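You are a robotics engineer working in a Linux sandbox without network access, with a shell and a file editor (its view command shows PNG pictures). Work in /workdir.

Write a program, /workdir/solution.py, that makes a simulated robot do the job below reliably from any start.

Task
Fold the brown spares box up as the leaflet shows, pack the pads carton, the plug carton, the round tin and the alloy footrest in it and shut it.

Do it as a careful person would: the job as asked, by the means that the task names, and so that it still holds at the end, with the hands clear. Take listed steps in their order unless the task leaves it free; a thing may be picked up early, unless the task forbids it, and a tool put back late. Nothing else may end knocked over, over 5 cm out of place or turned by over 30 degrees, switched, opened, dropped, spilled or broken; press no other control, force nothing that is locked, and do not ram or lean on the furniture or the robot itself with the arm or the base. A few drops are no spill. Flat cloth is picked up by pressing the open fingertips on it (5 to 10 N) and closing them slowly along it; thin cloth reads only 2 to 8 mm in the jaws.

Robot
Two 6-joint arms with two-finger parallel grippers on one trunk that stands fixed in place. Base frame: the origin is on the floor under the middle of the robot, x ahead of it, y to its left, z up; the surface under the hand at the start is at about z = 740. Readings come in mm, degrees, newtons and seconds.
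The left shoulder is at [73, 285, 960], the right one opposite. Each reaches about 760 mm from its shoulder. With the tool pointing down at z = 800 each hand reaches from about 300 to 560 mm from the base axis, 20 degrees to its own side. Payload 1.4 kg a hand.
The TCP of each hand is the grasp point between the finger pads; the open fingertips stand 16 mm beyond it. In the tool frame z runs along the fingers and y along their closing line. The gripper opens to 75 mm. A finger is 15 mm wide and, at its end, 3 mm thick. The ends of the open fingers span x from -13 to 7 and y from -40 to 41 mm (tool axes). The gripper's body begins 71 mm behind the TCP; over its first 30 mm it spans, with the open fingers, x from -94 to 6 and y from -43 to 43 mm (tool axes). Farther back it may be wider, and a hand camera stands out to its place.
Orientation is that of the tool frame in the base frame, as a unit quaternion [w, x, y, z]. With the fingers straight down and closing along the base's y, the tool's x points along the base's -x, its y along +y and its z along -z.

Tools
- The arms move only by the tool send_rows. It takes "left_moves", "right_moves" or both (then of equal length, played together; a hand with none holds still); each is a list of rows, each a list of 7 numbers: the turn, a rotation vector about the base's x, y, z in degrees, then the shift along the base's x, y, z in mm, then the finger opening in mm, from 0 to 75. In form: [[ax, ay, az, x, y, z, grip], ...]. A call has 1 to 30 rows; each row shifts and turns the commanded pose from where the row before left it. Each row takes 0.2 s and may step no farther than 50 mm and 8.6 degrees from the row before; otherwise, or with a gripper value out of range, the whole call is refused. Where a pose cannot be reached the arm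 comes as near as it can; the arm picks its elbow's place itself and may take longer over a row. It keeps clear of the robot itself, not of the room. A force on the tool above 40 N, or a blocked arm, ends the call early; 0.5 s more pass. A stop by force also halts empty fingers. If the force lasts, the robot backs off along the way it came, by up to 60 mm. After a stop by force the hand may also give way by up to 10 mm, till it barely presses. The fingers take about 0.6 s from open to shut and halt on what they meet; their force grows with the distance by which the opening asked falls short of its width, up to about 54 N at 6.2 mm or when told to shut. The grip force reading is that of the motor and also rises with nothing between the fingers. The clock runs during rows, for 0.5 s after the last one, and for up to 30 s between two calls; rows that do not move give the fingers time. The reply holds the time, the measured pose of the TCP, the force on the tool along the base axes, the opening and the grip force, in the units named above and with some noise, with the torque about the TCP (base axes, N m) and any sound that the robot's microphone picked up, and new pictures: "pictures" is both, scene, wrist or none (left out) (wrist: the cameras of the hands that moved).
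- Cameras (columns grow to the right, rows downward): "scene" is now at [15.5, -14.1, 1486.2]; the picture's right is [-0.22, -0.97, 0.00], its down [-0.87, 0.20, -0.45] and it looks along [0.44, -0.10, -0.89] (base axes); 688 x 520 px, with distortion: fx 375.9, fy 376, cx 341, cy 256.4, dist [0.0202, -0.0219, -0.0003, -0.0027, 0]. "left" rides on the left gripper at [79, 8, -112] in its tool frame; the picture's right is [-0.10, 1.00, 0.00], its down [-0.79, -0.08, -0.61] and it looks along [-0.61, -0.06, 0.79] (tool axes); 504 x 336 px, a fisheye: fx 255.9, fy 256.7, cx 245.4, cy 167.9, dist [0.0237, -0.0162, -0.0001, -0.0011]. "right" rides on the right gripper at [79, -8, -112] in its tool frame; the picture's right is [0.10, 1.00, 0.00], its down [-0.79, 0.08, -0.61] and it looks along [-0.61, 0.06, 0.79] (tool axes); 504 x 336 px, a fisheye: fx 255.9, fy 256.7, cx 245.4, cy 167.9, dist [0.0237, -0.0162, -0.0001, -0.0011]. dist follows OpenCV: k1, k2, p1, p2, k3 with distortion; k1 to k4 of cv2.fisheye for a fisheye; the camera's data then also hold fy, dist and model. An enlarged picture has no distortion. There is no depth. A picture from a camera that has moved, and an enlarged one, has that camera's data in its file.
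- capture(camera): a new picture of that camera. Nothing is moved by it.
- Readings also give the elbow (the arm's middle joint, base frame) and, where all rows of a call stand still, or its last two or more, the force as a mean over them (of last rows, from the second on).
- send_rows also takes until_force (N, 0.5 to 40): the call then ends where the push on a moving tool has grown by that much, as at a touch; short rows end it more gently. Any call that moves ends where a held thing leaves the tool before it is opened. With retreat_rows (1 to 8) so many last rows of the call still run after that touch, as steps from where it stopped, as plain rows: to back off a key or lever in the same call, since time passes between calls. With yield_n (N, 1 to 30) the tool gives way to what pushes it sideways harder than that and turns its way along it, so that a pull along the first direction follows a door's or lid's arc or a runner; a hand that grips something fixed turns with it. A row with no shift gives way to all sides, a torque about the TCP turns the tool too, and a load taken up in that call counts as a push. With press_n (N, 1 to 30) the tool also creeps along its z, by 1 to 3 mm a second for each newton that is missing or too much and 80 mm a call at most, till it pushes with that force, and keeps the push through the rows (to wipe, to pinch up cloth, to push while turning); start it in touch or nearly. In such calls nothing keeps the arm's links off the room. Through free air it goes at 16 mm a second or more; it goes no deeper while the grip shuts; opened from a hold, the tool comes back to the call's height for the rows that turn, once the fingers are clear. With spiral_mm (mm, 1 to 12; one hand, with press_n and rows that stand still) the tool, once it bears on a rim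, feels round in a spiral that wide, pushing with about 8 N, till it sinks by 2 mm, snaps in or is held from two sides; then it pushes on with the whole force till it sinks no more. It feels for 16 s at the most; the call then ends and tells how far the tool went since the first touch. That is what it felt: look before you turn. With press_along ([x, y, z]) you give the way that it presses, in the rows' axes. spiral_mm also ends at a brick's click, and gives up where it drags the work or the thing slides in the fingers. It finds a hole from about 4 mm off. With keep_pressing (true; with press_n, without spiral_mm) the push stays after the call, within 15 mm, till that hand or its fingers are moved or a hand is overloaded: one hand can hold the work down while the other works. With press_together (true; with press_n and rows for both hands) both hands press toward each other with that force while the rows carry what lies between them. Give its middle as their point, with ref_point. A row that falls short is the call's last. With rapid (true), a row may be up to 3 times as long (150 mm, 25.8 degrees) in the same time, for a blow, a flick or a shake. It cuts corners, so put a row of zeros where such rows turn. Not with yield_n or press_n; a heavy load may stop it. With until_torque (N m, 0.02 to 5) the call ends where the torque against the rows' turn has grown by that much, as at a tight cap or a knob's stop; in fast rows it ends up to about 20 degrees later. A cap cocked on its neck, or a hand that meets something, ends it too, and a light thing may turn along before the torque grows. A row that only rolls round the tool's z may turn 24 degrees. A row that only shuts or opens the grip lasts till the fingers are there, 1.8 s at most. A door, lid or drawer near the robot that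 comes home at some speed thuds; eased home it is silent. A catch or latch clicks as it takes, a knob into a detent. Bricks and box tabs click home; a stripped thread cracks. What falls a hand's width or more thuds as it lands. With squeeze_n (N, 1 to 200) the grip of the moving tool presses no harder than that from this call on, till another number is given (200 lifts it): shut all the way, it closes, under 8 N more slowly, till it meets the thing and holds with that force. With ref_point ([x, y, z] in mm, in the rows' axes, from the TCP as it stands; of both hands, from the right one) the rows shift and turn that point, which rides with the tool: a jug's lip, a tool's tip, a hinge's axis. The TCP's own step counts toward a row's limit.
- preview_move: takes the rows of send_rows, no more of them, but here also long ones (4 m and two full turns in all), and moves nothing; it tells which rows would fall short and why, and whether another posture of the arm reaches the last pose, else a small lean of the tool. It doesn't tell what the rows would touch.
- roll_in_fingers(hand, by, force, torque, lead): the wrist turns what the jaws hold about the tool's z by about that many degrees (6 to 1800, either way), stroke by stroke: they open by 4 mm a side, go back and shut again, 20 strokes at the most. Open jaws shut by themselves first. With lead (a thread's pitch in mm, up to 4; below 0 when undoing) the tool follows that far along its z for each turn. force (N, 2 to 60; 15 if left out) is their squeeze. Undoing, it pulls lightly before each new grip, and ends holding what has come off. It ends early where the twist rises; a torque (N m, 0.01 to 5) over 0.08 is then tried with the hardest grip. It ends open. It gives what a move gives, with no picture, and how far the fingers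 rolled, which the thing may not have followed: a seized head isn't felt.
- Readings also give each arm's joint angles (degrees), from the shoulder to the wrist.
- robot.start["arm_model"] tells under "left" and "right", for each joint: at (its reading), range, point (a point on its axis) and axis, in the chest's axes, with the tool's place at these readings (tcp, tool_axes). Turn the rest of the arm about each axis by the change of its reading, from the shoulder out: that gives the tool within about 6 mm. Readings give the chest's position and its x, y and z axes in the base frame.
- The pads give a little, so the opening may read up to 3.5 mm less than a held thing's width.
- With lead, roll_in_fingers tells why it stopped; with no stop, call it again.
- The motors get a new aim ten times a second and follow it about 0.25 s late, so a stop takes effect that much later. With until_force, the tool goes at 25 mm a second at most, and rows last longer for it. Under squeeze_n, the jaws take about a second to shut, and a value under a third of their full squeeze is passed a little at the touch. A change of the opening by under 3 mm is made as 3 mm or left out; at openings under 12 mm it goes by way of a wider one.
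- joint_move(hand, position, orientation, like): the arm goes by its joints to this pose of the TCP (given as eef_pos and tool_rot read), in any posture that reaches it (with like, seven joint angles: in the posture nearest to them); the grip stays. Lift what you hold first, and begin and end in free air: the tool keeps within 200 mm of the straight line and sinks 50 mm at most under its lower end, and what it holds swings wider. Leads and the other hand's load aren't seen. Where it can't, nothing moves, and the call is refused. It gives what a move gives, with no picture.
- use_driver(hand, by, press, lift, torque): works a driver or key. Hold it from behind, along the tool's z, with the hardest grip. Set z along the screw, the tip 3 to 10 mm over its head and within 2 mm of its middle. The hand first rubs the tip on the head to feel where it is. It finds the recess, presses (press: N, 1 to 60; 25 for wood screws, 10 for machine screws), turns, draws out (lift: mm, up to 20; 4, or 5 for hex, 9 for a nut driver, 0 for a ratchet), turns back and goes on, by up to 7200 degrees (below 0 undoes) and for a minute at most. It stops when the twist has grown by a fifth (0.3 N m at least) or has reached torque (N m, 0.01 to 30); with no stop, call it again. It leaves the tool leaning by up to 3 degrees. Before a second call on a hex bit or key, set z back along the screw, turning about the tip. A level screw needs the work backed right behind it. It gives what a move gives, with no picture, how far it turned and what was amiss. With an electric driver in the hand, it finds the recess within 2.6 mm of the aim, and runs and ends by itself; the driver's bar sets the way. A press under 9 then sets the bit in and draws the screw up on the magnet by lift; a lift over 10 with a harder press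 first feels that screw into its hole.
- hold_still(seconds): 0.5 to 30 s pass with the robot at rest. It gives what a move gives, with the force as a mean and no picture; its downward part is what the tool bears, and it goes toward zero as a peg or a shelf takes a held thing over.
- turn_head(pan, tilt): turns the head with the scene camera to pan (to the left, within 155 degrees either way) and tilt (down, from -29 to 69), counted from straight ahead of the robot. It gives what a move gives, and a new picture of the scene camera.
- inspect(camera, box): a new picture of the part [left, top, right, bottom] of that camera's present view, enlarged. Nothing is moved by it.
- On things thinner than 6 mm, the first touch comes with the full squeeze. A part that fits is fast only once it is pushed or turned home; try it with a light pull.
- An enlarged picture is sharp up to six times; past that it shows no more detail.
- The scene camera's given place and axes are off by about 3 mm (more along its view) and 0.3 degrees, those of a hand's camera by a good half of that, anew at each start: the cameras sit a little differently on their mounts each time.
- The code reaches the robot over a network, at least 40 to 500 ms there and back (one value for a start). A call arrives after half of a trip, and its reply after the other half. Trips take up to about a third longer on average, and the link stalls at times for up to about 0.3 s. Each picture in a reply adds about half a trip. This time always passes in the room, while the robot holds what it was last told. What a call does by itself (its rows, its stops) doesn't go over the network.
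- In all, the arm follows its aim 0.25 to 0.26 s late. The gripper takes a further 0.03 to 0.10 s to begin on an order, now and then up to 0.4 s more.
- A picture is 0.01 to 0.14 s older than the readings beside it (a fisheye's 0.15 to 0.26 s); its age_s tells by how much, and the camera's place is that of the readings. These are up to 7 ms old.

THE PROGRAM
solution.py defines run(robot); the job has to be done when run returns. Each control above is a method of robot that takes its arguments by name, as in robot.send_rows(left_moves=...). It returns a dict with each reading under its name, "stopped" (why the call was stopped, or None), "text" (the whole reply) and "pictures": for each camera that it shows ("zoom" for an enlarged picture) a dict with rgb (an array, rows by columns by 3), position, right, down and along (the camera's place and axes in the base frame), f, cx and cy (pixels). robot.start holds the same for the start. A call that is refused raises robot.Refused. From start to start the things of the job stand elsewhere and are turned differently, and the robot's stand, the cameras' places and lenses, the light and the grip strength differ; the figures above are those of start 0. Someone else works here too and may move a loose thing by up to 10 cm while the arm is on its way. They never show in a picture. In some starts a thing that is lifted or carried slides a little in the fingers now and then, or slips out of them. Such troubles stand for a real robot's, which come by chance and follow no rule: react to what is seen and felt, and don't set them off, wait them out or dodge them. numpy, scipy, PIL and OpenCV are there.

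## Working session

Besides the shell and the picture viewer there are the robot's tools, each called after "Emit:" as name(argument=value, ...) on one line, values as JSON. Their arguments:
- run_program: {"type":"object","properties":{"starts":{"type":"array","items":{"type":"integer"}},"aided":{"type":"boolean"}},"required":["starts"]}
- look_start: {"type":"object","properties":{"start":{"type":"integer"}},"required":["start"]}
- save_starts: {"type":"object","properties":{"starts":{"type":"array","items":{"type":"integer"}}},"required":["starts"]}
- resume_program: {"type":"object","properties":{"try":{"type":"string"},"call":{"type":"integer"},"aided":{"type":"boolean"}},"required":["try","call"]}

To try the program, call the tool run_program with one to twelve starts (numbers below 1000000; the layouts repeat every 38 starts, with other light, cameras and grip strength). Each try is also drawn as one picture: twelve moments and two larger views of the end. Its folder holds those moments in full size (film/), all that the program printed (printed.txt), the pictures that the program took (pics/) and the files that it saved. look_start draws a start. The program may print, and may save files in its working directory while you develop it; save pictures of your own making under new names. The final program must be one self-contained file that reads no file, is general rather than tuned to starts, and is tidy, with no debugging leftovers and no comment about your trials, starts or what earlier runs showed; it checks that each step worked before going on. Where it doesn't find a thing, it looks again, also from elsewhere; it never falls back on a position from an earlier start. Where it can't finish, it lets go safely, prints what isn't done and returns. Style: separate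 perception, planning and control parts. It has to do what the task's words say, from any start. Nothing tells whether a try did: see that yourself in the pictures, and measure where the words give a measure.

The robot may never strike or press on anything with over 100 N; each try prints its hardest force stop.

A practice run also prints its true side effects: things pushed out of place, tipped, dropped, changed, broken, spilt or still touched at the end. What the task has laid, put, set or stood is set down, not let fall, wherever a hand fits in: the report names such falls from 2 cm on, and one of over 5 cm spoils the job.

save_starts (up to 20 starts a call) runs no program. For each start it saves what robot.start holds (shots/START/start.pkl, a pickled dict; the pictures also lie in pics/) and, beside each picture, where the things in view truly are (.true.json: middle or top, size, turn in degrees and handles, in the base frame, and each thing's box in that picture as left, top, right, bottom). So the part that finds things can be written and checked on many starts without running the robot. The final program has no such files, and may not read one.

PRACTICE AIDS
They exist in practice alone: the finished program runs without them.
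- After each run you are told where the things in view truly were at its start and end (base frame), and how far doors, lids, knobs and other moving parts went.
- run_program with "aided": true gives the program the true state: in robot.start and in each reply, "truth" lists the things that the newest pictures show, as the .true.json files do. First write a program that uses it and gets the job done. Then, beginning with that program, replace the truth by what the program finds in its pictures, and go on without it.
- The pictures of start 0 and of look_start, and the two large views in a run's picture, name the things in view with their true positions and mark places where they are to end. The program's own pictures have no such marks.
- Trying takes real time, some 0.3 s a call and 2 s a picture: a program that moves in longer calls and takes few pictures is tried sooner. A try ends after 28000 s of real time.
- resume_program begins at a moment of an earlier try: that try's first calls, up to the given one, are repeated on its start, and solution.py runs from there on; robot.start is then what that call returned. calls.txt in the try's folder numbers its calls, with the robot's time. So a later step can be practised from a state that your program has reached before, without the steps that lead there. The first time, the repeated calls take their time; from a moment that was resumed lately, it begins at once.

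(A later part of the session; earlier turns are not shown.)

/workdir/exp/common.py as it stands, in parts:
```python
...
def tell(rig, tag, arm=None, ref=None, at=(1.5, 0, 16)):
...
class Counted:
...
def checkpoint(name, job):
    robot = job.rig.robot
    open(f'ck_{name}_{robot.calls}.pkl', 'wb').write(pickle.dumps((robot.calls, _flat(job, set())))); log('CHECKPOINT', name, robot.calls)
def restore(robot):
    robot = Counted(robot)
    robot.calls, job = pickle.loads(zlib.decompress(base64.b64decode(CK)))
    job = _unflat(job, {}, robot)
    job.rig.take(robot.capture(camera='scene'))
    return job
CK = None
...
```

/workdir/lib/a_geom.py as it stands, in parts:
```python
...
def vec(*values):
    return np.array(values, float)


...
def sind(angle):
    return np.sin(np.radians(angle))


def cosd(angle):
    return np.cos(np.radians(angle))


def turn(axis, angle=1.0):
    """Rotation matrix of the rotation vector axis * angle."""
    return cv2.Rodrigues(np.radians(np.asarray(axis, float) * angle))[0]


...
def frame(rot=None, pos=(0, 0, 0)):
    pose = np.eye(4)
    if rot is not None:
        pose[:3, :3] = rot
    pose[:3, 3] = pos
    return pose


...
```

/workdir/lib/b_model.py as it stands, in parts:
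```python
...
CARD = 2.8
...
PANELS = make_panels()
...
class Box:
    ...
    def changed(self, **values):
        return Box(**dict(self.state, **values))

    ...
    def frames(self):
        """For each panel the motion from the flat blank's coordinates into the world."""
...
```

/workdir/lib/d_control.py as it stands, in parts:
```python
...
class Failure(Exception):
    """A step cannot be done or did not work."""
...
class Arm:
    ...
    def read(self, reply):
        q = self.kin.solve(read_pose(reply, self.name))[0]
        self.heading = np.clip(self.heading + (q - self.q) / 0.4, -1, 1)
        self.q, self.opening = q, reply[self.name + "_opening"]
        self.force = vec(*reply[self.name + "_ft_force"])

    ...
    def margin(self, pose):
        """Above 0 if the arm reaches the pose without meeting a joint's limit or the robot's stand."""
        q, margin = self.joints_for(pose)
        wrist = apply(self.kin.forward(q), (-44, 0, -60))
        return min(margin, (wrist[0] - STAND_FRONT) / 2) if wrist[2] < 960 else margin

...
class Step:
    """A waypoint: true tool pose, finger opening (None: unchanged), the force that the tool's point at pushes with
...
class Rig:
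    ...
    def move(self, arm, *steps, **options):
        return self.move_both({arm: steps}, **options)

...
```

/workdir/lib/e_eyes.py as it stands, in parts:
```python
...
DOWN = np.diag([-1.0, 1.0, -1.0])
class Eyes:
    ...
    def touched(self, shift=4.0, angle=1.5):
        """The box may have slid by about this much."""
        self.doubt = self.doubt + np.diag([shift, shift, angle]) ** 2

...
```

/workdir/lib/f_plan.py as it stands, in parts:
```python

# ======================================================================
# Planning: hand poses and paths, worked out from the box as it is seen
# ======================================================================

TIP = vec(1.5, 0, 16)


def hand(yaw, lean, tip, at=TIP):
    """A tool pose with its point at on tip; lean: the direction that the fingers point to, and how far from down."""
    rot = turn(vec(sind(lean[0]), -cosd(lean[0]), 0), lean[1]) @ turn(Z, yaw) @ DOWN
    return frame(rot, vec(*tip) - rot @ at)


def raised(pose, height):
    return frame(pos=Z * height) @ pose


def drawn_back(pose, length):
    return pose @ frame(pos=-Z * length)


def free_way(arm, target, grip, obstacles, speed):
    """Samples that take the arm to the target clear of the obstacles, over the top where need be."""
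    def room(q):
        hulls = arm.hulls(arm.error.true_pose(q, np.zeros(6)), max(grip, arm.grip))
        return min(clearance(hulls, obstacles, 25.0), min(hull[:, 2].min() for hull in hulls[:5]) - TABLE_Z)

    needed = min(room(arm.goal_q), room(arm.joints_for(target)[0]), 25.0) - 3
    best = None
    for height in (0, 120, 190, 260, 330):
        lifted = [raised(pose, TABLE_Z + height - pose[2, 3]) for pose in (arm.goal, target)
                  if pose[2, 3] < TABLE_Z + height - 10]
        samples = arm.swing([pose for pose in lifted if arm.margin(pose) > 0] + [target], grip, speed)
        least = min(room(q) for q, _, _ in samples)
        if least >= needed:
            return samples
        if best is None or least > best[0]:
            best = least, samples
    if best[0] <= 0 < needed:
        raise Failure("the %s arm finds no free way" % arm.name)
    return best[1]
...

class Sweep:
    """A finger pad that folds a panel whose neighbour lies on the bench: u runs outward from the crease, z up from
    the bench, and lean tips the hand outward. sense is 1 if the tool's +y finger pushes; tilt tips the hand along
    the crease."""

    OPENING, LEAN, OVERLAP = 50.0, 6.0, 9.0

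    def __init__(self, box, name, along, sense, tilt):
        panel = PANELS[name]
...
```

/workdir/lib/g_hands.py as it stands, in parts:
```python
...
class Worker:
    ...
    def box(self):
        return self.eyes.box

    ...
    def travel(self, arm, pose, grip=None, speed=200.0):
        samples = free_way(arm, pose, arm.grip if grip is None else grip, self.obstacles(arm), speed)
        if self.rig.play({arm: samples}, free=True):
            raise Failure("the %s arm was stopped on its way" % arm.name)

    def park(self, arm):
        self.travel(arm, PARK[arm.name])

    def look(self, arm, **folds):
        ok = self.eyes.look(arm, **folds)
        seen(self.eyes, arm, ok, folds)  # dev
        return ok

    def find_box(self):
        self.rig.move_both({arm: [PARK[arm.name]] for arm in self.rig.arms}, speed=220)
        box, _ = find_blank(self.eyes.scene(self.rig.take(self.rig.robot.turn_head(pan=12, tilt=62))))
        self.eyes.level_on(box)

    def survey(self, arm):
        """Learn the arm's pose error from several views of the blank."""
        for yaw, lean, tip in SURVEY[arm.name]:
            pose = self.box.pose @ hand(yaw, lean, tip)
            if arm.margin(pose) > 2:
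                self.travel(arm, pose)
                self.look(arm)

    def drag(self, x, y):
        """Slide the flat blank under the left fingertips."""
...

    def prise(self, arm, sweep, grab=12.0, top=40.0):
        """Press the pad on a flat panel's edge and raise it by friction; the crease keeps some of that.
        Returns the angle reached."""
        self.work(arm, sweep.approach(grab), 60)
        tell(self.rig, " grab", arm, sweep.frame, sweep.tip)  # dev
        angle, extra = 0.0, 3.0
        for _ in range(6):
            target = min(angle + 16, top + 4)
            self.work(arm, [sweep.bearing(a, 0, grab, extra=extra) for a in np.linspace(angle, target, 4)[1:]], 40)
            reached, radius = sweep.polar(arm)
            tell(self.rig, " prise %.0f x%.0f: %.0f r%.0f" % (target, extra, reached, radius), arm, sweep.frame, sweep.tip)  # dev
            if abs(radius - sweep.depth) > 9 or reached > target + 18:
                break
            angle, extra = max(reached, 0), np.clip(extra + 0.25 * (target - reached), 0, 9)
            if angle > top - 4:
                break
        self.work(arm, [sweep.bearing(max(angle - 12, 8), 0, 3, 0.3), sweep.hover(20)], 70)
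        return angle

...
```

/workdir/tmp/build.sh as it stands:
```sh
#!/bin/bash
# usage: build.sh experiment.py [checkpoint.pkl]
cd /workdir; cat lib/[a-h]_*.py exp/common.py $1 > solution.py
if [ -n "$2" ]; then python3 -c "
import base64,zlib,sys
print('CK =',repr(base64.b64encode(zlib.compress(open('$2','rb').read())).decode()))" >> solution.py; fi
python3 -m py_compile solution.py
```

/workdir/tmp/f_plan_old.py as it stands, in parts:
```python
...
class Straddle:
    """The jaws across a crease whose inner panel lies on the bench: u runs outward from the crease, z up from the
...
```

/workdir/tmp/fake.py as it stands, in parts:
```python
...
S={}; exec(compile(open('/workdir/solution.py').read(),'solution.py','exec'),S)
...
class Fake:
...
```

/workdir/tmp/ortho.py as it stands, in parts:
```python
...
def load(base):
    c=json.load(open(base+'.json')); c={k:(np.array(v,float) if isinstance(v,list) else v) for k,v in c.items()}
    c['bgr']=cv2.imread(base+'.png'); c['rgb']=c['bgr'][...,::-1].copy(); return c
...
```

```bash
cd /workdir && grep -l "pinched" runs/*/log.txt; for f in $(grep -l "pinched" runs/*/log.txt | tail -1); do cut -c1-170 $f; done
```

```text
runs/013_start31/log.txt
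runs/014_start31/log.txt
look left True n 84 sup 1.00 miss [ 7.8  0.2  0.5 -0.3 -0.6  0.6] box 374.7 93.9 -5.2 {'far': np.float64(29.6)}
[115.9] down g 68.9 gF 0.1 rot [ 0.1  0.4 -0.3] l tip [-11.1  -0.4   2.5] off [-3.1 -0.4 -0.5] F [-0.7  0.3 11.7] (373 85 741 -5 0) far=28.7 
[117.8] shut g 48.8 gF 0.9 rot [-0.6 -0.4 -0.2] l tip [-5.2 -2.5  2. ] off [ 2.2 -2.5 -1. ] F [ 7.5 -3.6 11.3] (372 85 741 -6 0) far=29.5 
[120.5] lever g 41.0 gF 8.5 rot [-0.9 -1.1 -0.4] l tip [-3.7 -1.7  3.7] off [ 1.6 -1.7 -2. ] F [-0.1  0.1 13.5] (371 85 741 -6 0) far=78.1 
[122.6] back g 37.4 gF 12.0 rot [ 0.1 -3.6 -0.8] l tip [13.  -2.1  7. ] off [15.3 -2.1  3.6] F [-2.6  1.2 12.2] (381 85 741 -7 0) far=42.8 
[123.9] open g 60.3 gF 0.0 rot [-0.6 -2.4 -0.8] l tip [ 3.1 -3.   3. ] off [11.3 -3.   0. ] F [-7.8  2.6  7.5] (380 85 741 -7 0) far=38.6 
[127.1] pinched g 2.2 gF 41.7 rot [ 0.4  1.5 -0.4] l tip [-4.5  0.4 16.6] off [-5.6  1.9 -4.8] F [-0.2  1.4 -4. ] (366 91 746 -6 2) far=82.7 
[129.8] over 45 g 2.2 gF 41.6 rot [1.2 1.7 0.4] l tip [-23.2   5.4   6.6] off [-9.1  6.9 -8.9] F [-3.4  1.4 11.8] (354 94 741 -6 0) far=133.1 near=1.2 
[132.3] back g 2.2 gF 41.9 rot [-0.4 -2.4  0.2] l tip [11.  -3.4 23.4] off [ 9.9 -1.9  2. ] F [-8.5  2.8  0.7] (381 82 751 -5 4) far=86.0 back=1.4 near=1.1 
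[133.8] open g 40.0 gF 0.1 rot [-0.1 -0.1  0.2] l tip [-6.4  0.4 13.6] off [-0.4  0.4  1.6] F [-12.    5.1   0.6] (370 85 742 -6 0) far=69.7 near=1.1 
[136.9] pinched g 2.0 gF 59.5 rot [ 0.3  0.8 -0.1] l tip [-2.4  0.7 14.9] off [-3.5  2.2 -6.5] F [-0.7  0.6 -3.6] (369 86 748 -6 3) far=82.9 near=1.1 near_back=1.1 
[139.7] over 45 g 3.1 gF 60.4 rot [ 1.2  6.1 -0.5] l tip [-31.9   6.1   4.3] off [-17.7   7.6 -11.2] F [ 0.5  0.9 25.2] (340 95 741 -6 0) far=124.1 near=1.0 near_back=1.0
[155.5] waited g 2.3 gF 60.0 rot [ 1.1  4.5 -0.6] l tip [-30.9   4.8   5.2] off [-16.8   6.3 -10.4] F [-4.   3.2 21.4] (341 94 741 -7 0) far=126.6 near=1.0 near_back=1.0 
[158.0] back g 2.0 gF 60.5 rot [-0.5 -2.1  0.3] l tip [10.9 -3.3 22.7] off [ 9.9 -1.8  1.3] F [-8.3  3.   1.2] (381 79 753 -5 4) far=84.9 back=1.0 near_back=1.2 
[159.5] open g 39.8 gF 0.2 rot [-0.2 -0.1 -0.1] l tip [-5.4  0.  13.6] off [0.5 0.  1.6] F [-10.    4.7   1.6] (371 82 742 -6 0) far=72.0 
[162.5] pinched g 2.0 gF 59.6 rot [ 0.3  0.8 -0.1] l tip [-1.6  0.3 15.7] off [-2.6  1.8 -5.7] F [ 0.3  0.4 -4.3] (369 83 748 -6 3) far=82.8 near_back=1.1 
[165.9] over 62 g 5.2 gF 60.2 rot [ 0.9  2.3 -0.8] l tip [-26.3   2.    6.1] off [-8.6  3.5 -4.7] F [-4.8  3.2 24.5] (345 89 741 -7 0) far=141.9 far_back=-14.4 far_front=
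[168.8] back g 2.0 gF 59.9 rot [-0.9 -2.4  0.2] l tip [11.6 -3.2 22.8] off [10.5 -1.7  1.4] F [-8.2  3.   0.7] (381 77 753 -5 4) far=85.1 far_back=-1.9 far_front=-2.0 nea
[170.2] open g 39.8 gF 0.1 rot [-0.2 -0.1  0. ] l tip [-7.1 -0.1 12.9] off [-1.2 -0.1  0.9] F [-10.3   4.8   2. ] (373 80 742 -5 0) far=77.4 far_back=-1.9 far_front=-2.0 
[173.1] pinched g 2.0 gF 59.7 rot [-0.1  0.2 -0.1] l tip [ 0.8 -1.6 17. ] off [-0.2 -0.1 -4.4] F [ 3.8 -1.7 -3.3] (372 80 749 -6 3) far=83.3 far_back=-1.9 far_front=-2.0 
[176.5] over 68 g 12.2 gF 60.3 rot [ 1.4  1.5 -0.7] l tip [-26.4   2.5  10.3] off [-7.8  4.   1.4] F [-5.6  1.9 28.9] (344 88 742 -7 0) far=140.4 far_back=-14.6 far_front
[180.3] back g 2.0 gF 60.0 rot [-0.2 -0.6  0.1] l tip [ 2.5 -0.3 22.3] off [1.5 1.2 0.9] F [-10.3   5.    1.7] (373 80 753 -5 4) far=83.7 far_back=-3.8 back=1.0 far_front
[181.8] open g 40.3 gF 0.1 rot [-0.1  0.  -0.2] l tip [-6.3 -0.5 15.1] off [-0.2 -0.5  3.1] F [-10.5   4.5   2.1] (372 80 742 -5 0) far=79.7 far_back=-3.8 far_front=-3.8 
CHECKPOINT over 87
```

```bash
cd /workdir && ls shots/31 shots/31/pics; python3 -c "
import json,glob
t=json.load(open(glob.glob('shots/31/pics/*scene*.true.json')[0]))
for x in (t['things'] if isinstance(t,dict) else t): print(json.dumps(x)[:330])
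"; cat tmp/f_plan_old.py | sed -n '/class Straddle/,$p' | head -50; cat tmp/fake.py | head -70
```

```text
shots/31:
pics
start.pkl

shots/31/pics:
000_left.json
000_left.png
000_left.true.json
000_right.json
000_right.png
000_right.true.json
000_scene.json
000_scene.png
000_scene.true.json
{"name": "brown spares box", "centre": [432.0, 77.0, 741.0], "size": [183.0, 173.0, 3.0], "yaw": -3.0, "tilt": 0, "foot_top_z": [740.0, 743.0], "box": [265, 213, 331, 261]}
{"name": "pads carton", "centre": [396.0, -259.0, 750.0], "size": [82.0, 48.0, 21.0], "yaw": 18.0, "tilt": 0, "foot_top_z": [740.0, 761.0], "box": [408, 217, 439, 249]}
{"name": "brown spares box inside", "top": [432.0, 79.0, 743.0], "size": [156.0, 136.0], "yaw": -3.0}
{"name": "plug carton", "centre": [460.0, -370.0, 750.0], "size": [85.0, 26.0, 20.0], "yaw": -86.0, "tilt": 0, "foot_top_z": [740.0, 760.0], "box": [441, 204, 475, 218]}
{"name": "round tin", "centre": [233.0, -145.0, 750.0], "size": [48.0, 48.0, 20.0], "yaw": 157.0, "tilt": 0, "foot_top_z": [740.0, 760.0], "box": [379, 282, 400, 303]}
{"name": "alloy footrest", "centre": [436.0, -174.0, 750.0], "size": [96.0, 20.0, 20.0], "yaw": -15.0, "tilt": 0, "foot_top_z": [740.0, 760.0], "box": [383, 205, 396, 239]}
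{"name": "brown spares box left side", "centre": [314.0, 84.0, 741.0], "moves": "turns", "axis": [0.05, 1.0, 0.0], "pivot": [340.0, 82.0, 741.0], "now": 0.0, "shut_open": [90.0, 0.0], "box": [264, 260, 330, 280]}
{"name": "brown spares box left front ear", "centre": [308.0, -29.0, 741.0], "handles": [[317.0, -52.0, 741.0]], "moves": "turns", "axis": [-1.0, 0.05, 0.0], "pivot": [309.0, 1.0, 741.0], "now": -0.0, "shut_open": [90.0, 0.0], "box": [329, 260, 353, 278]}
{"name": "brown spares box left back ear", "centre": [320.0, 196.0, 741.0], "handles": [[332.0, 218.0, 741.0]], "moves": "turns", "axis": [1.0, -0.05, 0.0], "pivot": [318.0, 167.0, 741.0], "now": 0.0, "shut_open": [90.0, 0.0], "box": [241, 262, 266, 279]}
{"name": "brown spares box front wall", "centre": [426.0, -36.0, 741.0], "moves": "turns", "axis": [-1.0, 0.05, 0.0], "pivot": [427.0, -9.0, 741.0], "now": -0.0, "shut_open": [90.0, 0.0], "box": [331, 200, 351, 261]}
{"name": "brown spares box wall top", "centre": [424.0, -66.0, 741.0], "moves": "turns", "axis": [-1.0, 0.05, 0.0], "pivot": [424.0, -62.0, 741.0], "now": -0.0, "shut_open": [90.0, 0.0], "box": [349, 202, 353, 259]}
{"name": "brown spares box inner wall", "centre": [423.0, -95.0, 741.0], "handles": [[422.0, -113.0, 741.0]], "moves": "turns", "axis": [-1.0, 0.05, 0.0], "pivot": [424.0, -69.0, 741.0], "now": -0.0, "shut_open": [90.0, 0.0], "box": [351, 202, 373, 259]}
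{"name": "brown spares box back wall", "centre": [438.0, 191.0, 741.0], "moves": "turns", "axis": [1.0, -0.05, 0.0], "pivot": [436.0, 164.0, 741.0], "now": -0.0, "shut_open": [90.0, 0.0], "box": [243, 202, 266, 261]}
{"name": "brown spares box left lid wing", "centre": [336.0, 308.0, 741.0], "handles": [[321.0, 321.0, 741.0]], "moves": "turns", "axis": [0.05, 1.0, 0.0], "pivot": [357.0, 303.0, 741.0], "now": 0.0, "shut_open": [90.0, 0.0], "box": [184, 259, 242, 277]}
{"name": "brown spares box right side", "centre": [550.0, 71.0, 741.0], "moves": "turns", "axis": [-0.05, -1.0, 0.0], "pivot": [523.0, 73.0, 741.0], "now": 0.0, "shut_open": [90.0, 0.0]}
{"name": "brown spares box right front ear", "centre": [544.0, -41.0, 741.0], "handles": [[538.0, -64.0, 741.0]], "moves": "turns", "axis": [-1.0, 0.05, 0.0], "pivot": [546.0, -12.0, 741.0], "now": -0.0, "shut_open": [90.0, 0.0], "box": [334, 187, 350, 200]}
class Straddle:
    """The jaws across a crease whose inner panel lies on the bench: u runs outward from the crease, z up from the
    bench, and lean tips the hand inward. sense is 1 if the tool's +y finger is the outer one."""

    def __init__(self, box, name, along, sense, tilt=0.0):
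        panel = PANELS[name]
        side = np.cross(Z, panel.outward)
        place = frame(np.c_[panel.outward, side, Z], panel.hinge * (1, 1, 0) + np.abs(side) * along)
        self.frame = box.frames()[panel.parent] @ place
        self.depth = min(panel.depth, 50.9) if name == "inner" else panel.depth
        self.angle, self.sense, self.tilt = box[name], sense, tilt

    def pose(self, lean, u, z, at):
        rot = turn(Y, -lean) @ turn(Z, -90 * self.sense) @ DOWN @ turn(Y, self.tilt)
        return self.frame @ frame(rot, vec(u, 0, z) - rot @ at)

    def heel(self, opening):
        """The inner fingertip's outer corner, in the tool frame."""
        return TIP - Y * self.sense * (opening / 2 + 3)

    def standing(self, lean, inset, opening, press=0.0, height=CARD, at=None):
        """The inner fingertip on the inner panel, its heel inset from the crease."""
        heel = self.heel(opening)
        return Step(self.pose(lean, -inset, height, heel), opening, -Z * press, heel if at is None else at)

    def pinching(self, lean, radius, press=0.0, grip=None, wait=0.0):
        """The fingertips on the panel's faces, radius from the crease."""
        pose = self.pose(lean, -radius * sind(lean), CARD / 2 + radius * cosd(lean), TIP)
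        return Step(pose, grip, -Z * press, wait=wait)

    def leans(self, arm):
        """The least and the greatest lean that the arm reaches."""
        span = []
        for way in (range(0, -24, -2), range(0, 64, 2)):
            last = None
            for lean in way:
                if min(arm.margin(self.pinching(lean, 25).pose), arm.margin(self.standing(lean, 15, 50).pose)) < 2:
                    break
                last = lean
            span.append(last)
        return span

    @property
    def edge(self):
        return self.depth * cosd(self.angle) + CARD / 2 * sind(self.angle)

    def entry(self, height, gap=5.0, lean=-7.0, press=0.0):
        """The open jaws over the panel, the outer finger's tip at this height and gap beyond the edge."""
        opening = min(75.0, self.edge + 32)
        tip = TIP + Y * self.sense * opening / 2
"""dry run of solution.py against an ideal robot that shows a drawn flat blank: catches plain bugs and reach failures"""
import sys,pickle,os,numpy as np,cv2
sys.path.insert(0,'/workdir/tmp')
os.makedirs('/tmp/dry',exist_ok=True); os.chdir('/tmp/dry')
S={}; exec(compile(open('/workdir/solution.py').read(),'solution.py','exec'),S)
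import json
from scipy.spatial.transform import Rotation
class Fake:
    class Refused(Exception): pass
    def __init__(s,n,box=None):
        s.start=pickle.load(open(f'/workdir/shots/{n}/start.pkl','rb'))
        T=[t for t in json.load(open(f'/workdir/shots/{n}/pics/000_scene.true.json'))['things'] if t['name']=='brown spares box'][0]
        s.box=box or S['Box'](*T['centre'][:2],T['yaw']); s.t=0; s.calls=0; s.pics=0
        s.pose={h:S['read_pose'](s.start,h) for h in ('left','right')}; s.open={h:75. for h in s.pose}
        s.mount={h:S['inverse'](s.pose[h])@S['View'](s.start['pictures'][h]).given for h in s.pose}
        s.scene=dict(s.start['pictures']['scene'])
    def reply(s,**pics):
        r=dict(t=round(s.t,1),stopped=None,text='',pictures=pics); s.calls+=1; s.pics+=len(pics)
        for h,T in s.pose.items():
            x,y,z,w=Rotation.from_matrix(T[:3,:3]).as_quat()
            r.update({h+'_eef_pos':T[:3,3].tolist(),h+'_tool_rot':[w,x,y,z],h+'_opening':s.open[h],h+'_ft_force':[0,0,0],h+'_finger_force':0})
        return r
    def render(s,c):
        c=dict(c); c['rgb']=np.full(c['rgb'].shape,60,np.uint8); v=S['View'](c); fr=s.box.frames()
        for n,p in S['PANELS'].items():
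            o=p.outline; pts=np.concatenate([np.linspace(a,b,8) for a,b in zip(o,np.roll(o,-1,0))])
            uv=v.project(S['apply'](fr[n],np.c_[pts,np.full(len(pts),2.8)]))
            cv2.fillPoly(c['rgb'],[np.round(np.clip(uv,-4e3,4e3)*8).astype(np.int32)],(170,135,95),cv2.LINE_8,3)
        return c
    def cam(s,camera):
        if camera=='scene': return s.scene
        T=s.pose[camera]@s.mount[camera]
        return dict(s.start['pictures'][camera],position=T[:3,3],right=T[:3,0],down=T[:3,1],along=T[:3,2])
    def capture(s,camera): s.t+=.5; return s.reply(**{camera:s.render(s.cam(camera))})
    def turn_head(s,pan,tilt):
        R=S['turn'](S['Z'],pan)@S['turn'](S['Y'],tilt); s.scene.update(right=-R[:,1],down=-R[:,2],along=R[:,0]); return s.capture('scene')
    def inspect(s,camera,box):
        c=dict(s.cam(camera)); k=min(688/(box[2]-box[0]),516/(box[3]-box[1])); s.t+=.5
        c.update(f=c['f']*k,cx=344-k*((box[0]+box[2])/2-c['cx']),cy=258-k*((box[1]+box[3])/2-c['cy']),rgb=np.zeros((516,688,3)))
        for x in ('fy','dist','model'): c.pop(x)
        return s.reply(zoom=s.render(c))
    def send_rows(s,left_moves=None,right_moves=None,**k):
        for h,rows in (('left',left_moves),('right',right_moves)):
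            if not rows: continue
            assert len(rows)<=30; n=len(rows)
            for r in rows:
                assert np.linalg.norm(r[:3])<=8.6 and np.linalg.norm(r[3:6])<=50 and 0<=r[6]<=75,r
                s.pose[h]=S['frame'](S['turn'](r[:3])@s.pose[h][:3,:3],s.pose[h][:3,3]+r[3:6]); s.open[h]=r[6]
        s.t+=.2*n+.8; return s.reply()
    def hold_still(s,seconds): s.t+=seconds; return s.reply()
if __name__=='__main__':
    f=Fake(int(sys.argv[1]))
    if S.get("CK"):
        j=S["restore"](f); f.box=j.box; f.pose={a.name:a.aim for a in j.rig.arms}; S["Eyes"].look=lambda s,a,**k: True; S["seen"]=lambda *a: None
    S['FRICTION_LAG'][:]=0
    S['run'](f); print('dry run ended: t',round(f.t),'calls',f.calls,'pics',f.pics)
```

```bash
cd /workdir && cp lib/f_plan.py tmp/f_plan_sweep.py && cp lib/g_hands.py tmp/g_hands_sweep.py && python3 - <<'E'
s=open('lib/f_plan.py').read()
s=s[:s.index('class Sweep:')]+'''class Straddle:
    """The jaws across a crease whose inner panel lies on the bench: u runs outward from the crease, z up from the
    bench, and lean tips the hand inward. The hand camera looks from the side that camera (a world direction) names."""

    def __init__(self, box, name, along, camera):
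        panel = PANELS[name]
        side = np.cross(Z, panel.outward)
        place = frame(np.c_[panel.outward, side, Z], panel.hinge * (1, 1, 0) + np.abs(side) * along)
        self.frame = box.frames()[panel.parent] @ place
        self.depth = 50.9 if name == "inner" else panel.depth
        self.angle, self.sense = box[name], np.sign(self.frame[:3, 1] @ camera)
        self.edge = self.depth * cosd(self.angle) + CARD / 2 * sind(self.angle)

    def pose(self, lean, u, z, at):
        rot = turn(Y, -lean) @ turn(Z, -90 * self.sense) @ DOWN
        return self.frame @ frame(rot, vec(u, 0, z) - rot @ at)

    def heel(self, opening):
        """The inner fingertip's outer corner, in the tool frame."""
        return TIP - Y * self.sense * (opening / 2 + 3)

    def standing(self, lean, inset, opening, press=0.0, height=CARD, grip=None, wait=0.0, both=False):
        """The inner fingertip on the inner panel, its heel inset from the crease; both: the press is shared."""
        heel = self.heel(opening)
        return Step(self.pose(lean, -inset, height, heel), grip, -Z * press, TIP if both else heel, wait)

    def pinching(self, lean, radius, press=0.0, grip=None, wait=0.0):
        """The fingertips on the panel's faces, radius from the crease."""
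        pose = self.pose(lean, -radius * sind(lean), CARD / 2 + radius * cosd(lean), TIP)
        return Step(pose, grip, -Z * press, wait=wait)

    def span(self, lean, inset):
        """The opening while the outer pad carries the panel's edge along without slipping."""
        rise = min(self.depth * sind(self.angle) + inset * sind(lean), 0.9 * self.depth)
        return np.sqrt(self.depth ** 2 - rise ** 2) + inset * cosd(lean) - 3

    def greatest_lean(self, arm, wanted):
        for lean in range(20, wanted + 1, 2):
            if min(arm.margin(self.pinching(lean, 6).pose), arm.margin(self.standing(lean, 18, 45).pose)) < 3:
                return lean - 2
        return wanted
'''
open('lib/f_plan.py','w').write(s)
s=open('lib/g_hands.py').read()
s=s[:s.index('    def prise(')].rstrip()+'\n'
open('lib/g_hands.py','w').write(s)
open('lib/h_fold.py','w').write('''

# ======================================================================
# The job: folding
# ======================================================================

class Folder(Worker):
    """Folds the blank up."""

    def lever(self, arm, jaw, lean, pinch):
        """One stroke: the inner fingertip stands on the neighbour panel, the outer pad bears on the edge, and the
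        hand rolls inward over its heel. With pinch, the jaws then shut on the panel and bend it past upright."""
        rig, inset = self.rig, 16.0 if jaw.angle < 6 else 19.0
        wide, press = min(75.0, inset + jaw.edge + 6), 22.0 if jaw.angle < 6 else 18.0
        inset = wide - jaw.edge - 6
        rig.move(arm, jaw.standing(-3, inset, wide, height=max(12, jaw.depth * sind(jaw.angle) + 12), grip=wide),
                 jaw.standing(-3, inset, wide, height=10), speed=90)
        stop = rig.move(arm, jaw.standing(-3, inset, wide, height=5), jaw.standing(-3, inset, wide, 3, wait=0.6, both=True),
                        jaw.standing(-3, inset, wide, press, both=True),
                        jaw.standing(-3, inset, jaw.span(0, inset), press, grip=jaw.span(0, inset) - 12, wait=0.8, both=True),
                        jaw.standing(-3, inset, jaw.span(0, inset), press, wait=0.6, both=True), speed=40, squeeze_n=SQUEEZE)
        tell(rig, " shut", arm, jaw.frame, jaw.heel(arm.opening))  # dev
        if not stop and arm.opening > jaw.span(0, inset) - 8:
            stop = rig.move(arm, *[jaw.standing(a, inset, jaw.span(a, inset), press, grip=jaw.span(a, inset) - 12)
                                   for a in np.linspace(-3, lean, int(lean / 4) + 1)[1:]], speed=100)
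            tell(rig, " lever %d %.0f" % (lean, jaw.span(lean, inset)), arm, jaw.frame, jaw.heel(arm.opening))  # dev
            if pinch and not stop:
                stop = rig.move(arm, jaw.pinching(lean, 6, 12, 0, 1.0), jaw.pinching(lean, 6, 12, wait=0.6), squeeze_n=200)
                tell(rig, " pinch", arm, jaw.frame)  # dev
        if stop:
            rig.move(arm, Step(arm.goal, min(75.0, arm.opening + 15), wait=0.6), raised(arm.goal, 12))
        else:
            now = np.degrees(np.arcsin(jaw.frame[:3, 0] @ arm.goal[:3, 2]))
            wide = min(75.0, arm.opening + 22)
            rig.move(arm, jaw.standing(now, 8 if pinch else inset, wide, 4, grip=wide),
                     jaw.standing(min(now, 10), 8 if pinch else inset, 75, height=8, grip=75), speed=120)
        rig.move(arm, jaw.standing(0, 45, 75, height=75, grip=75) if not pinch else jaw.standing(0, 25, 75, height=75, grip=75), free=True)

    def crease(self, arm, name, along, camera, enough, lean=50):
        """Lever a flat panel up, stroke by stroke, till it keeps the angle enough."""
        jaw = Straddle(self.box, name, along, camera)
        self.travel(arm, jaw.standing(0, 35, 75, height=75).pose, 75)
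        self.look(arm)
        for _ in range(9):
            jaw = Straddle(self.box, name, along, camera)
            if jaw.angle >= enough:
                return
            most = jaw.greatest_lean(arm, lean)
            self.lever(arm, jaw, min(most, 30 if jaw.angle < 6 else 48 if jaw.angle < 22 else 90), jaw.angle >= 22)
            tell(self.rig, name)  # dev
            self.eyes.touched(6, 2)
            self.look(arm, **{name: (max(0, jaw.angle - 10), 92)})
        raise Failure("the %s panel does not stay up" % name)


SQUEEZE = 13
''')
open('exp/e10.py','w').write('''def place(job, x, y):
    job.find_box(); job.survey(job.left); job.drag(x, y); job.drag(x, y); job.park(job.left); job.survey(job.right); job.park(job.right)
def run(robot):
    if CK: job = restore(robot)
    else:
        job = Folder(Counted(robot)); place(job, 368, 95); checkpoint('placed', job)
    job.crease(job.left, 'far', 30, Y, 62); job.crease(job.left, 'near', 30, Y, 62)
    checkpoint('sides', job)
''')
E
tmp/build.sh exp/e10.py && python3 tmp/fake.py 31 2>&1 | tail -5; tail -5 /tmp/dry/log.txt | cut -c1-200
```

```text
    return self.play({arm: arm.sample([s if isinstance(s, Step) else Step(s) for s in steps], speed)
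                           ~~~~~~~~~~^^^^^^^^^^^^^^^^^^^^^^^^^^^^^^^^^^^^^^^^^^^^^^^^^^^^^^^^^^^^^^^
  File "solution.py", line 694, in sample
    raise Failure("the %s arm cannot reach %s" % (self.name, np.round(step.pose[:3, 3])))
Failure: the left arm cannot reach [544. 100. 779.]
CHECKPOINT placed 24
   look l False n 10 sup 0.07 miss [ 1.  1. -1. -0. -0.  0.] box 392 94 0.5 
[62.0] shut l g 53.900000000000006 gF 0 tip [-57 12 -68] off [-47 12 -70] rot [ 1 10 0] F [0 0 0] lag 0/0 |   
[65.8] far |   
   look l True n 105 sup 0.82 miss [-39.  20.   4.   0.   0.   4.] box 427 78 -3.1 far 14(0)
```

```bash
cd /workdir && python3 - <<'E'
s=open('tmp/fake.py').read()
s=s[:s.index("if __name__")]+'''def stub(s,a,**k):
    s.box=s.box.changed(**{n:min(hi,(s.box[n]+14 if s.box[n]<25 else 75)) for n,(lo,hi) in k.items()}); return True
if __name__=='__main__':
    f=Fake(int(sys.argv[1]))
    if S.get("CK"):
        j=S["restore"](f); f.box=j.box; f.pose={a.name:a.aim for a in j.rig.arms}
    S["Eyes"].look=stub; S["seen"]=lambda *a: None
    S['FRICTION_LAG'][:]=0
    S['run'](f); print('dry run ended: t',round(f.t),'calls',f.calls,'pics',f.pics)
'''
s=s.replace("s.open[h]=r[6]","s.open[h]=r[6]+(10 if s.sq<50 and 0<r[6]<60 else 0)").replace("        for h,rows in (('left'","        s.sq=k.get('squeeze_n',getattr(s,'sq',200))\n        for h,rows in (('left'")
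open('tmp/fake.py','w').write(s)
E
python3 tmp/fake.py 31 2>&1 | tail -5; tail -25 /tmp/dry/log.txt | cut -c1-60
```

```text
dry run ended: t 137 calls 48 pics 2
[27.6] dragged |   
CHECKPOINT placed 14
[54.4] shut l g 63.900000000000006 gF 0 tip [-61 10 -61] off
[56.8] lever 30 63 l g 61.14799278187044 gF 0 tip [-91 25 -6
[61.2] far |   
[67.2] shut l g 63.661309346160465 gF 0 tip [-53  8 -50] off
[70.6] lever 48 55 l g 52.84749149553748 gF 0 tip [-81 26 -6
[75.4] far |   
[81.4] shut l g 60.70792766223724 gF 0 tip [-55  8 -49] off 
[84.8] lever 50 45 l g 42.52367908612928 gF 0 tip [-81 26 -6
[87.4] pinch l g 0.0 gF 0 tip [-44 17 -44] off [-40 17 -50] 
[91.8] far |   
[100.8] shut l g 63.900000000000006 gF 0 tip [ 11 -12 -24] o
[103.2] lever 30 63 l g 61.14799278187044 gF 0 tip [-16  2 -
[107.6] near |   
[113.6] shut l g 63.661309346160465 gF 0 tip [ 5 -10 -19] of
[116.8] lever 46 56 l g 53.51664244253057 gF 0 tip [-30  5 -
[121.4] near |   
[127.4] shut l g 60.70792766223724 gF 0 tip [ 4 -10 -20] off
[130.6] lever 46 46 l g 44.47477330544765 gF 0 tip [-32  4 -
[133.2] pinch l g 0.0 gF 0 tip [-16  2 -27] off [-11  2 -33]
[137.4] near |   
CHECKPOINT sides 48
```

Emit:
run_program(starts=[31,7], aided=true)

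```text
start 31: the program ran to its end; ended at 154 s after 66 calls; force stops 3, the hardest at 40 N; side effects: none; picture: runs/031_start31/film.png
truly, at the start (base frame, mm): brown spares box middle [432.0, 77.0, 741.0], turned -3.0 degrees; pads carton middle [396.0, -259.0, 750.0], turned 18.0 degrees; brown spares box inside top [432.0, 79.0, 743.0], turned -3.0 degrees; plug carton middle [460.0, -370.0, 750.0], turned -86.0 degrees; round tin middle [233.0, -145.0, 750.0], turned 157.0 degrees; alloy footrest middle [436.0, -174.0, 750.0], turned -15.0 degrees; brown spares box left side middle [314.0, 84.0, 741.0], turned to 0.0 degrees (shut 90.0, open 0.0); brown spares box left front ear middle [308.0, -29.0, 741.0], turned to -0.0 degrees (shut 90.0, open 0.0); brown spares box left back ear middle [320.0, 196.0, 741.0], turned to 0.0 degrees (shut 90.0, open 0.0); brown spares box front wall middle [426.0, -36.0, 741.0], turned to -0.0 degrees (shut 90.0, open 0.0); brown spares box wall top middle [424.0, -66.0, 741.0], turned to -0.0 degrees (shut 90.0, open 0.0); brown spares box inner wall middle [423.0, -95.0, 741.0], turned to -0.0 degrees (shut 90.0, open 0.0); brown spares box back wall middle [438.0, 191.0, 741.0], turned to -0.0 degrees (shut 90.0, open 0.0); brown spares box left lid wing middle [336.0, 308.0, 741.0], turned to 0.0 degrees (shut 90.0, open 0.0); brown spares box right side middle [550.0, 71.0, 741.0], turned to 0.0 degrees (shut 90.0, open 0.0); brown spares box right front ear middle [544.0, -41.0, 741.0], turned to -0.0 degrees (shut 90.0, open 0.0)
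truly, at the end (base frame, mm): brown spares box middle [400.0, 80.0, 741.0], turned -2.0 degrees; pads carton middle [396.0, -259.0, 750.0], turned 18.0 degrees; brown spares box inside top [400.0, 82.0, 743.0], turned -2.0 degrees; plug carton middle [460.0, -370.0, 750.0], turned -86.0 degrees; round tin middle [233.0, -145.0, 750.0], turned 157.0 degrees; alloy footrest middle [436.0, -174.0, 750.0], turned -15.0 degrees; brown spares box left side middle [297.0, 84.0, 766.0], turned to 65.4 degrees (shut 90.0, open 0.0); brown spares box left back ear middle [301.0, 196.0, 766.0], turned to 0.2 degrees (shut 90.0, open 0.0); brown spares box left front ear middle [293.0, -29.0, 765.0], turned to -1.2 degrees (shut 90.0, open 0.0); brown spares box back wall middle [403.0, 194.0, 742.0], turned to 0.0 degrees (shut 90.0, open 0.0); brown spares box front wall middle [396.0, -33.0, 742.0], turned to 0.1 degrees (shut 90.0, open 0.0); brown spares box left lid wing middle [299.0, 308.0, 742.0], turned to 0.2 degrees (shut 90.0, open 0.0); brown spares box wall top middle [395.0, -63.0, 742.0], turned to 0.0 degrees (shut 90.0, open 0.0); brown spares box right side middle [500.0, 77.0, 767.0], turned to 70.8 degrees (shut 90.0, open 0.0); brown spares box right back ear middle [504.0, 190.0, 766.0], turned to -0.6 degrees (shut 90.0, open 0.0); brown spares box lid middle [406.0, 302.0, 742.0], turned to -0.0 degrees (shut 90.0, open 0.0)
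truly, parts that move: brown spares box left side turns from 90 (shut) to 0 (open) degrees: 0 at the start, 0 to 120.3 on the way, 65.4 at the end; brown spares box left front ear turns from 90 (shut) to 0 (open) degrees: -0 at the start, -1.3 to 0.4 on the way, -1.2 at the end; brown spares box left back ear turns from 90 (shut) to 0 (open) degrees: 0 at the start, 0 to 0.3 on the way, 0.2 at the end; brown spares box front wall turns from 90 (shut) to 0 (open) degrees: -0 at the start, -0 to 0.4 on the way, 0.1 at the end; brown spares box wall top turns from 90 (shut) to 0 (open) degrees: -0 at the start, -0 to -0 on the way, 0 at the end; brown spares box inner wall turns from 90 (shut) to 0 (open) degrees: -0 at the start, -0 to -0 on the way, -0 at the end; brown spares box back wall turns from 90 (shut) to 0 (open) degrees: -0 at the start, -0 to 0.2 on the way, 0 at the end; brown spares box left lid wing turns from 90 (shut) to 0 (open) degrees: 0 at the start, 0 to 0.2 on the way, 0.2 at the end

start 7: the program crashed; ended at 173 s after 75 calls; force stops 0; side effects: none; picture: runs/031_start7/film.png
truly, at the start (base frame, mm): brown spares box middle [436.0, 144.0, 741.0], turned -5.0 degrees; pads carton middle [523.0, -240.0, 750.0], turned 156.0 degrees; brown spares box inside top [436.0, 146.0, 743.0], turned -5.0 degrees; plug carton middle [558.0, -116.0, 750.0], turned 81.0 degrees; round tin middle [422.0, -156.0, 750.0], turned -177.0 degrees; alloy footrest middle [232.0, -233.0, 750.0], turned -169.0 degrees; brown spares box left side middle [318.0, 154.0, 741.0], turned to 0.0 degrees (shut 90.0, open 0.0); brown spares box left front ear middle [309.0, 42.0, 741.0], turned to -0.0 degrees (shut 90.0, open 0.0);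 brown spares box front wall middle [427.0, 31.0, 741.0], turned to -0.0 degrees (shut 90.0, open 0.0); brown spares box wall top middle [425.0, 2.0, 741.0], turned to -0.0 degrees (shut 90.0, open 0.0); brown spares box inner wall middle [422.0, -28.0, 741.0], turned to -0.0 degrees (shut 90.0, open 0.0); brown spares box left back ear middle [328.0, 266.0, 741.0], turned to 0.0 degrees (shut 90.0, open 0.0); brown spares box back wall middle [445.0, 257.0, 741.0], turned to -0.0 degrees (shut 90.0, open 0.0); brown spares box right side middle [554.0, 135.0, 741.0], turned to 0.0 degrees (shut 90.0, open 0.0); brown spares box right front ear middle [545.0, 23.0, 741.0], turned to -0.0 degrees (shut 90.0, open 0.0); brown spares box left lid wing middle [347.0, 377.0, 741.0], turned to 0.0 degrees (shut 90.0, open 0.0)
truly, at the end (base frame, mm): brown spares box middle [319.0, 116.0, 741.0], turned -11.0 degrees; pads carton middle [523.0, -240.0, 750.0], turned 156.0 degrees; brown spares box inside top [320.0, 117.0, 743.0], turned -11.0 degrees; plug carton middle [558.0, -116.0, 750.0], turned 81.0 degrees; round tin middle [422.0, -156.0, 750.0], turned -177.0 degrees; alloy footrest middle [232.0, -233.0, 750.0], turned -169.0 degrees; brown spares box right side middle [431.0, 95.0, 757.0], turned to 34.3 degrees (shut 90.0, open 0.0); brown spares box right back ear middle [451.0, 206.0, 757.0], turned to 0.2 degrees (shut 90.0, open 0.0); brown spares box back wall middle [340.0, 227.0, 742.0], turned to 0.1 degrees (shut 90.0, open 0.0); brown spares box right front ear middle [410.0, -16.0, 757.0], turned to 0.2 degrees (shut 90.0, open 0.0); brown spares box front wall middle [299.0, 4.0, 742.0], turned to 0.2 degrees (shut 90.0, open 0.0); brown spares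 box right lid wing middle [466.0, 317.0, 742.0], turned to 0.0 degrees (shut 90.0, open 0.0); brown spares box wall top middle [293.0, -25.0, 742.0], turned to -0.0 degrees (shut 90.0, open 0.0); brown spares box lid middle [360.0, 333.0, 742.0], turned to -0.1 degrees (shut 90.0, open 0.0); brown spares box left side middle [203.0, 137.0, 742.0], turned to 0.3 degrees (shut 90.0, open 0.0); brown spares box inner wall middle [288.0, -54.0, 742.0], turned to 0.0 degrees (shut 90.0, open 0.0)
truly, parts that move: brown spares box left side turns from 90 (shut) to 0 (open) degrees: 0 at the start, 0 to 0.3 on the way, 0.3 at the end; brown spares box left front ear turns from 90 (shut) to 0 (open) degrees: -0 at the start, -0 to -0 on the way, -0 at the end; brown spares box front wall turns from 90 (shut) to 0 (open) degrees: -0 at the start, -0 to 0.4 on the way, 0.2 at the end; brown spares box wall top turns from 90 (shut) to 0 (open) degrees: -0 at the start, -0 to -0 on the way, -0 at the end; brown spares box inner wall turns from 90 (shut) to 0 (open) degrees: -0 at the start, -0 to -0 on the way, 0 at the end; brown spares box left back ear turns from 90 (shut) to 0 (open) degrees: 0 at the start, 0 to 0.3 on the way, 0.3 at the end; brown spares box back wall turns from 90 (shut) to 0 (open) degrees: -0 at the start, -0 to 0.2 on the way, 0.1 at the end; brown spares box right side turns from 90 (shut) to 0 (open) degrees: 0 at the start, 0 to 71.9 on the way, 34.3 at the end
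Traceback (most recent call last):
  File "solution.py", line 1220, in run
    job.crease(job.left, 'far', 30, Y, 62); job.crease(job.left, 'near', 30, Y, 62)
    ~~~~~~~~~~^^^^^^^^^^^^^^^^^^^^^^^^^^^^
  File "solution.py", line 1128, in crease
    raise Failure("the %s panel does not stay up" % name)
<run_path>.Failure: the far panel does not stay up
```

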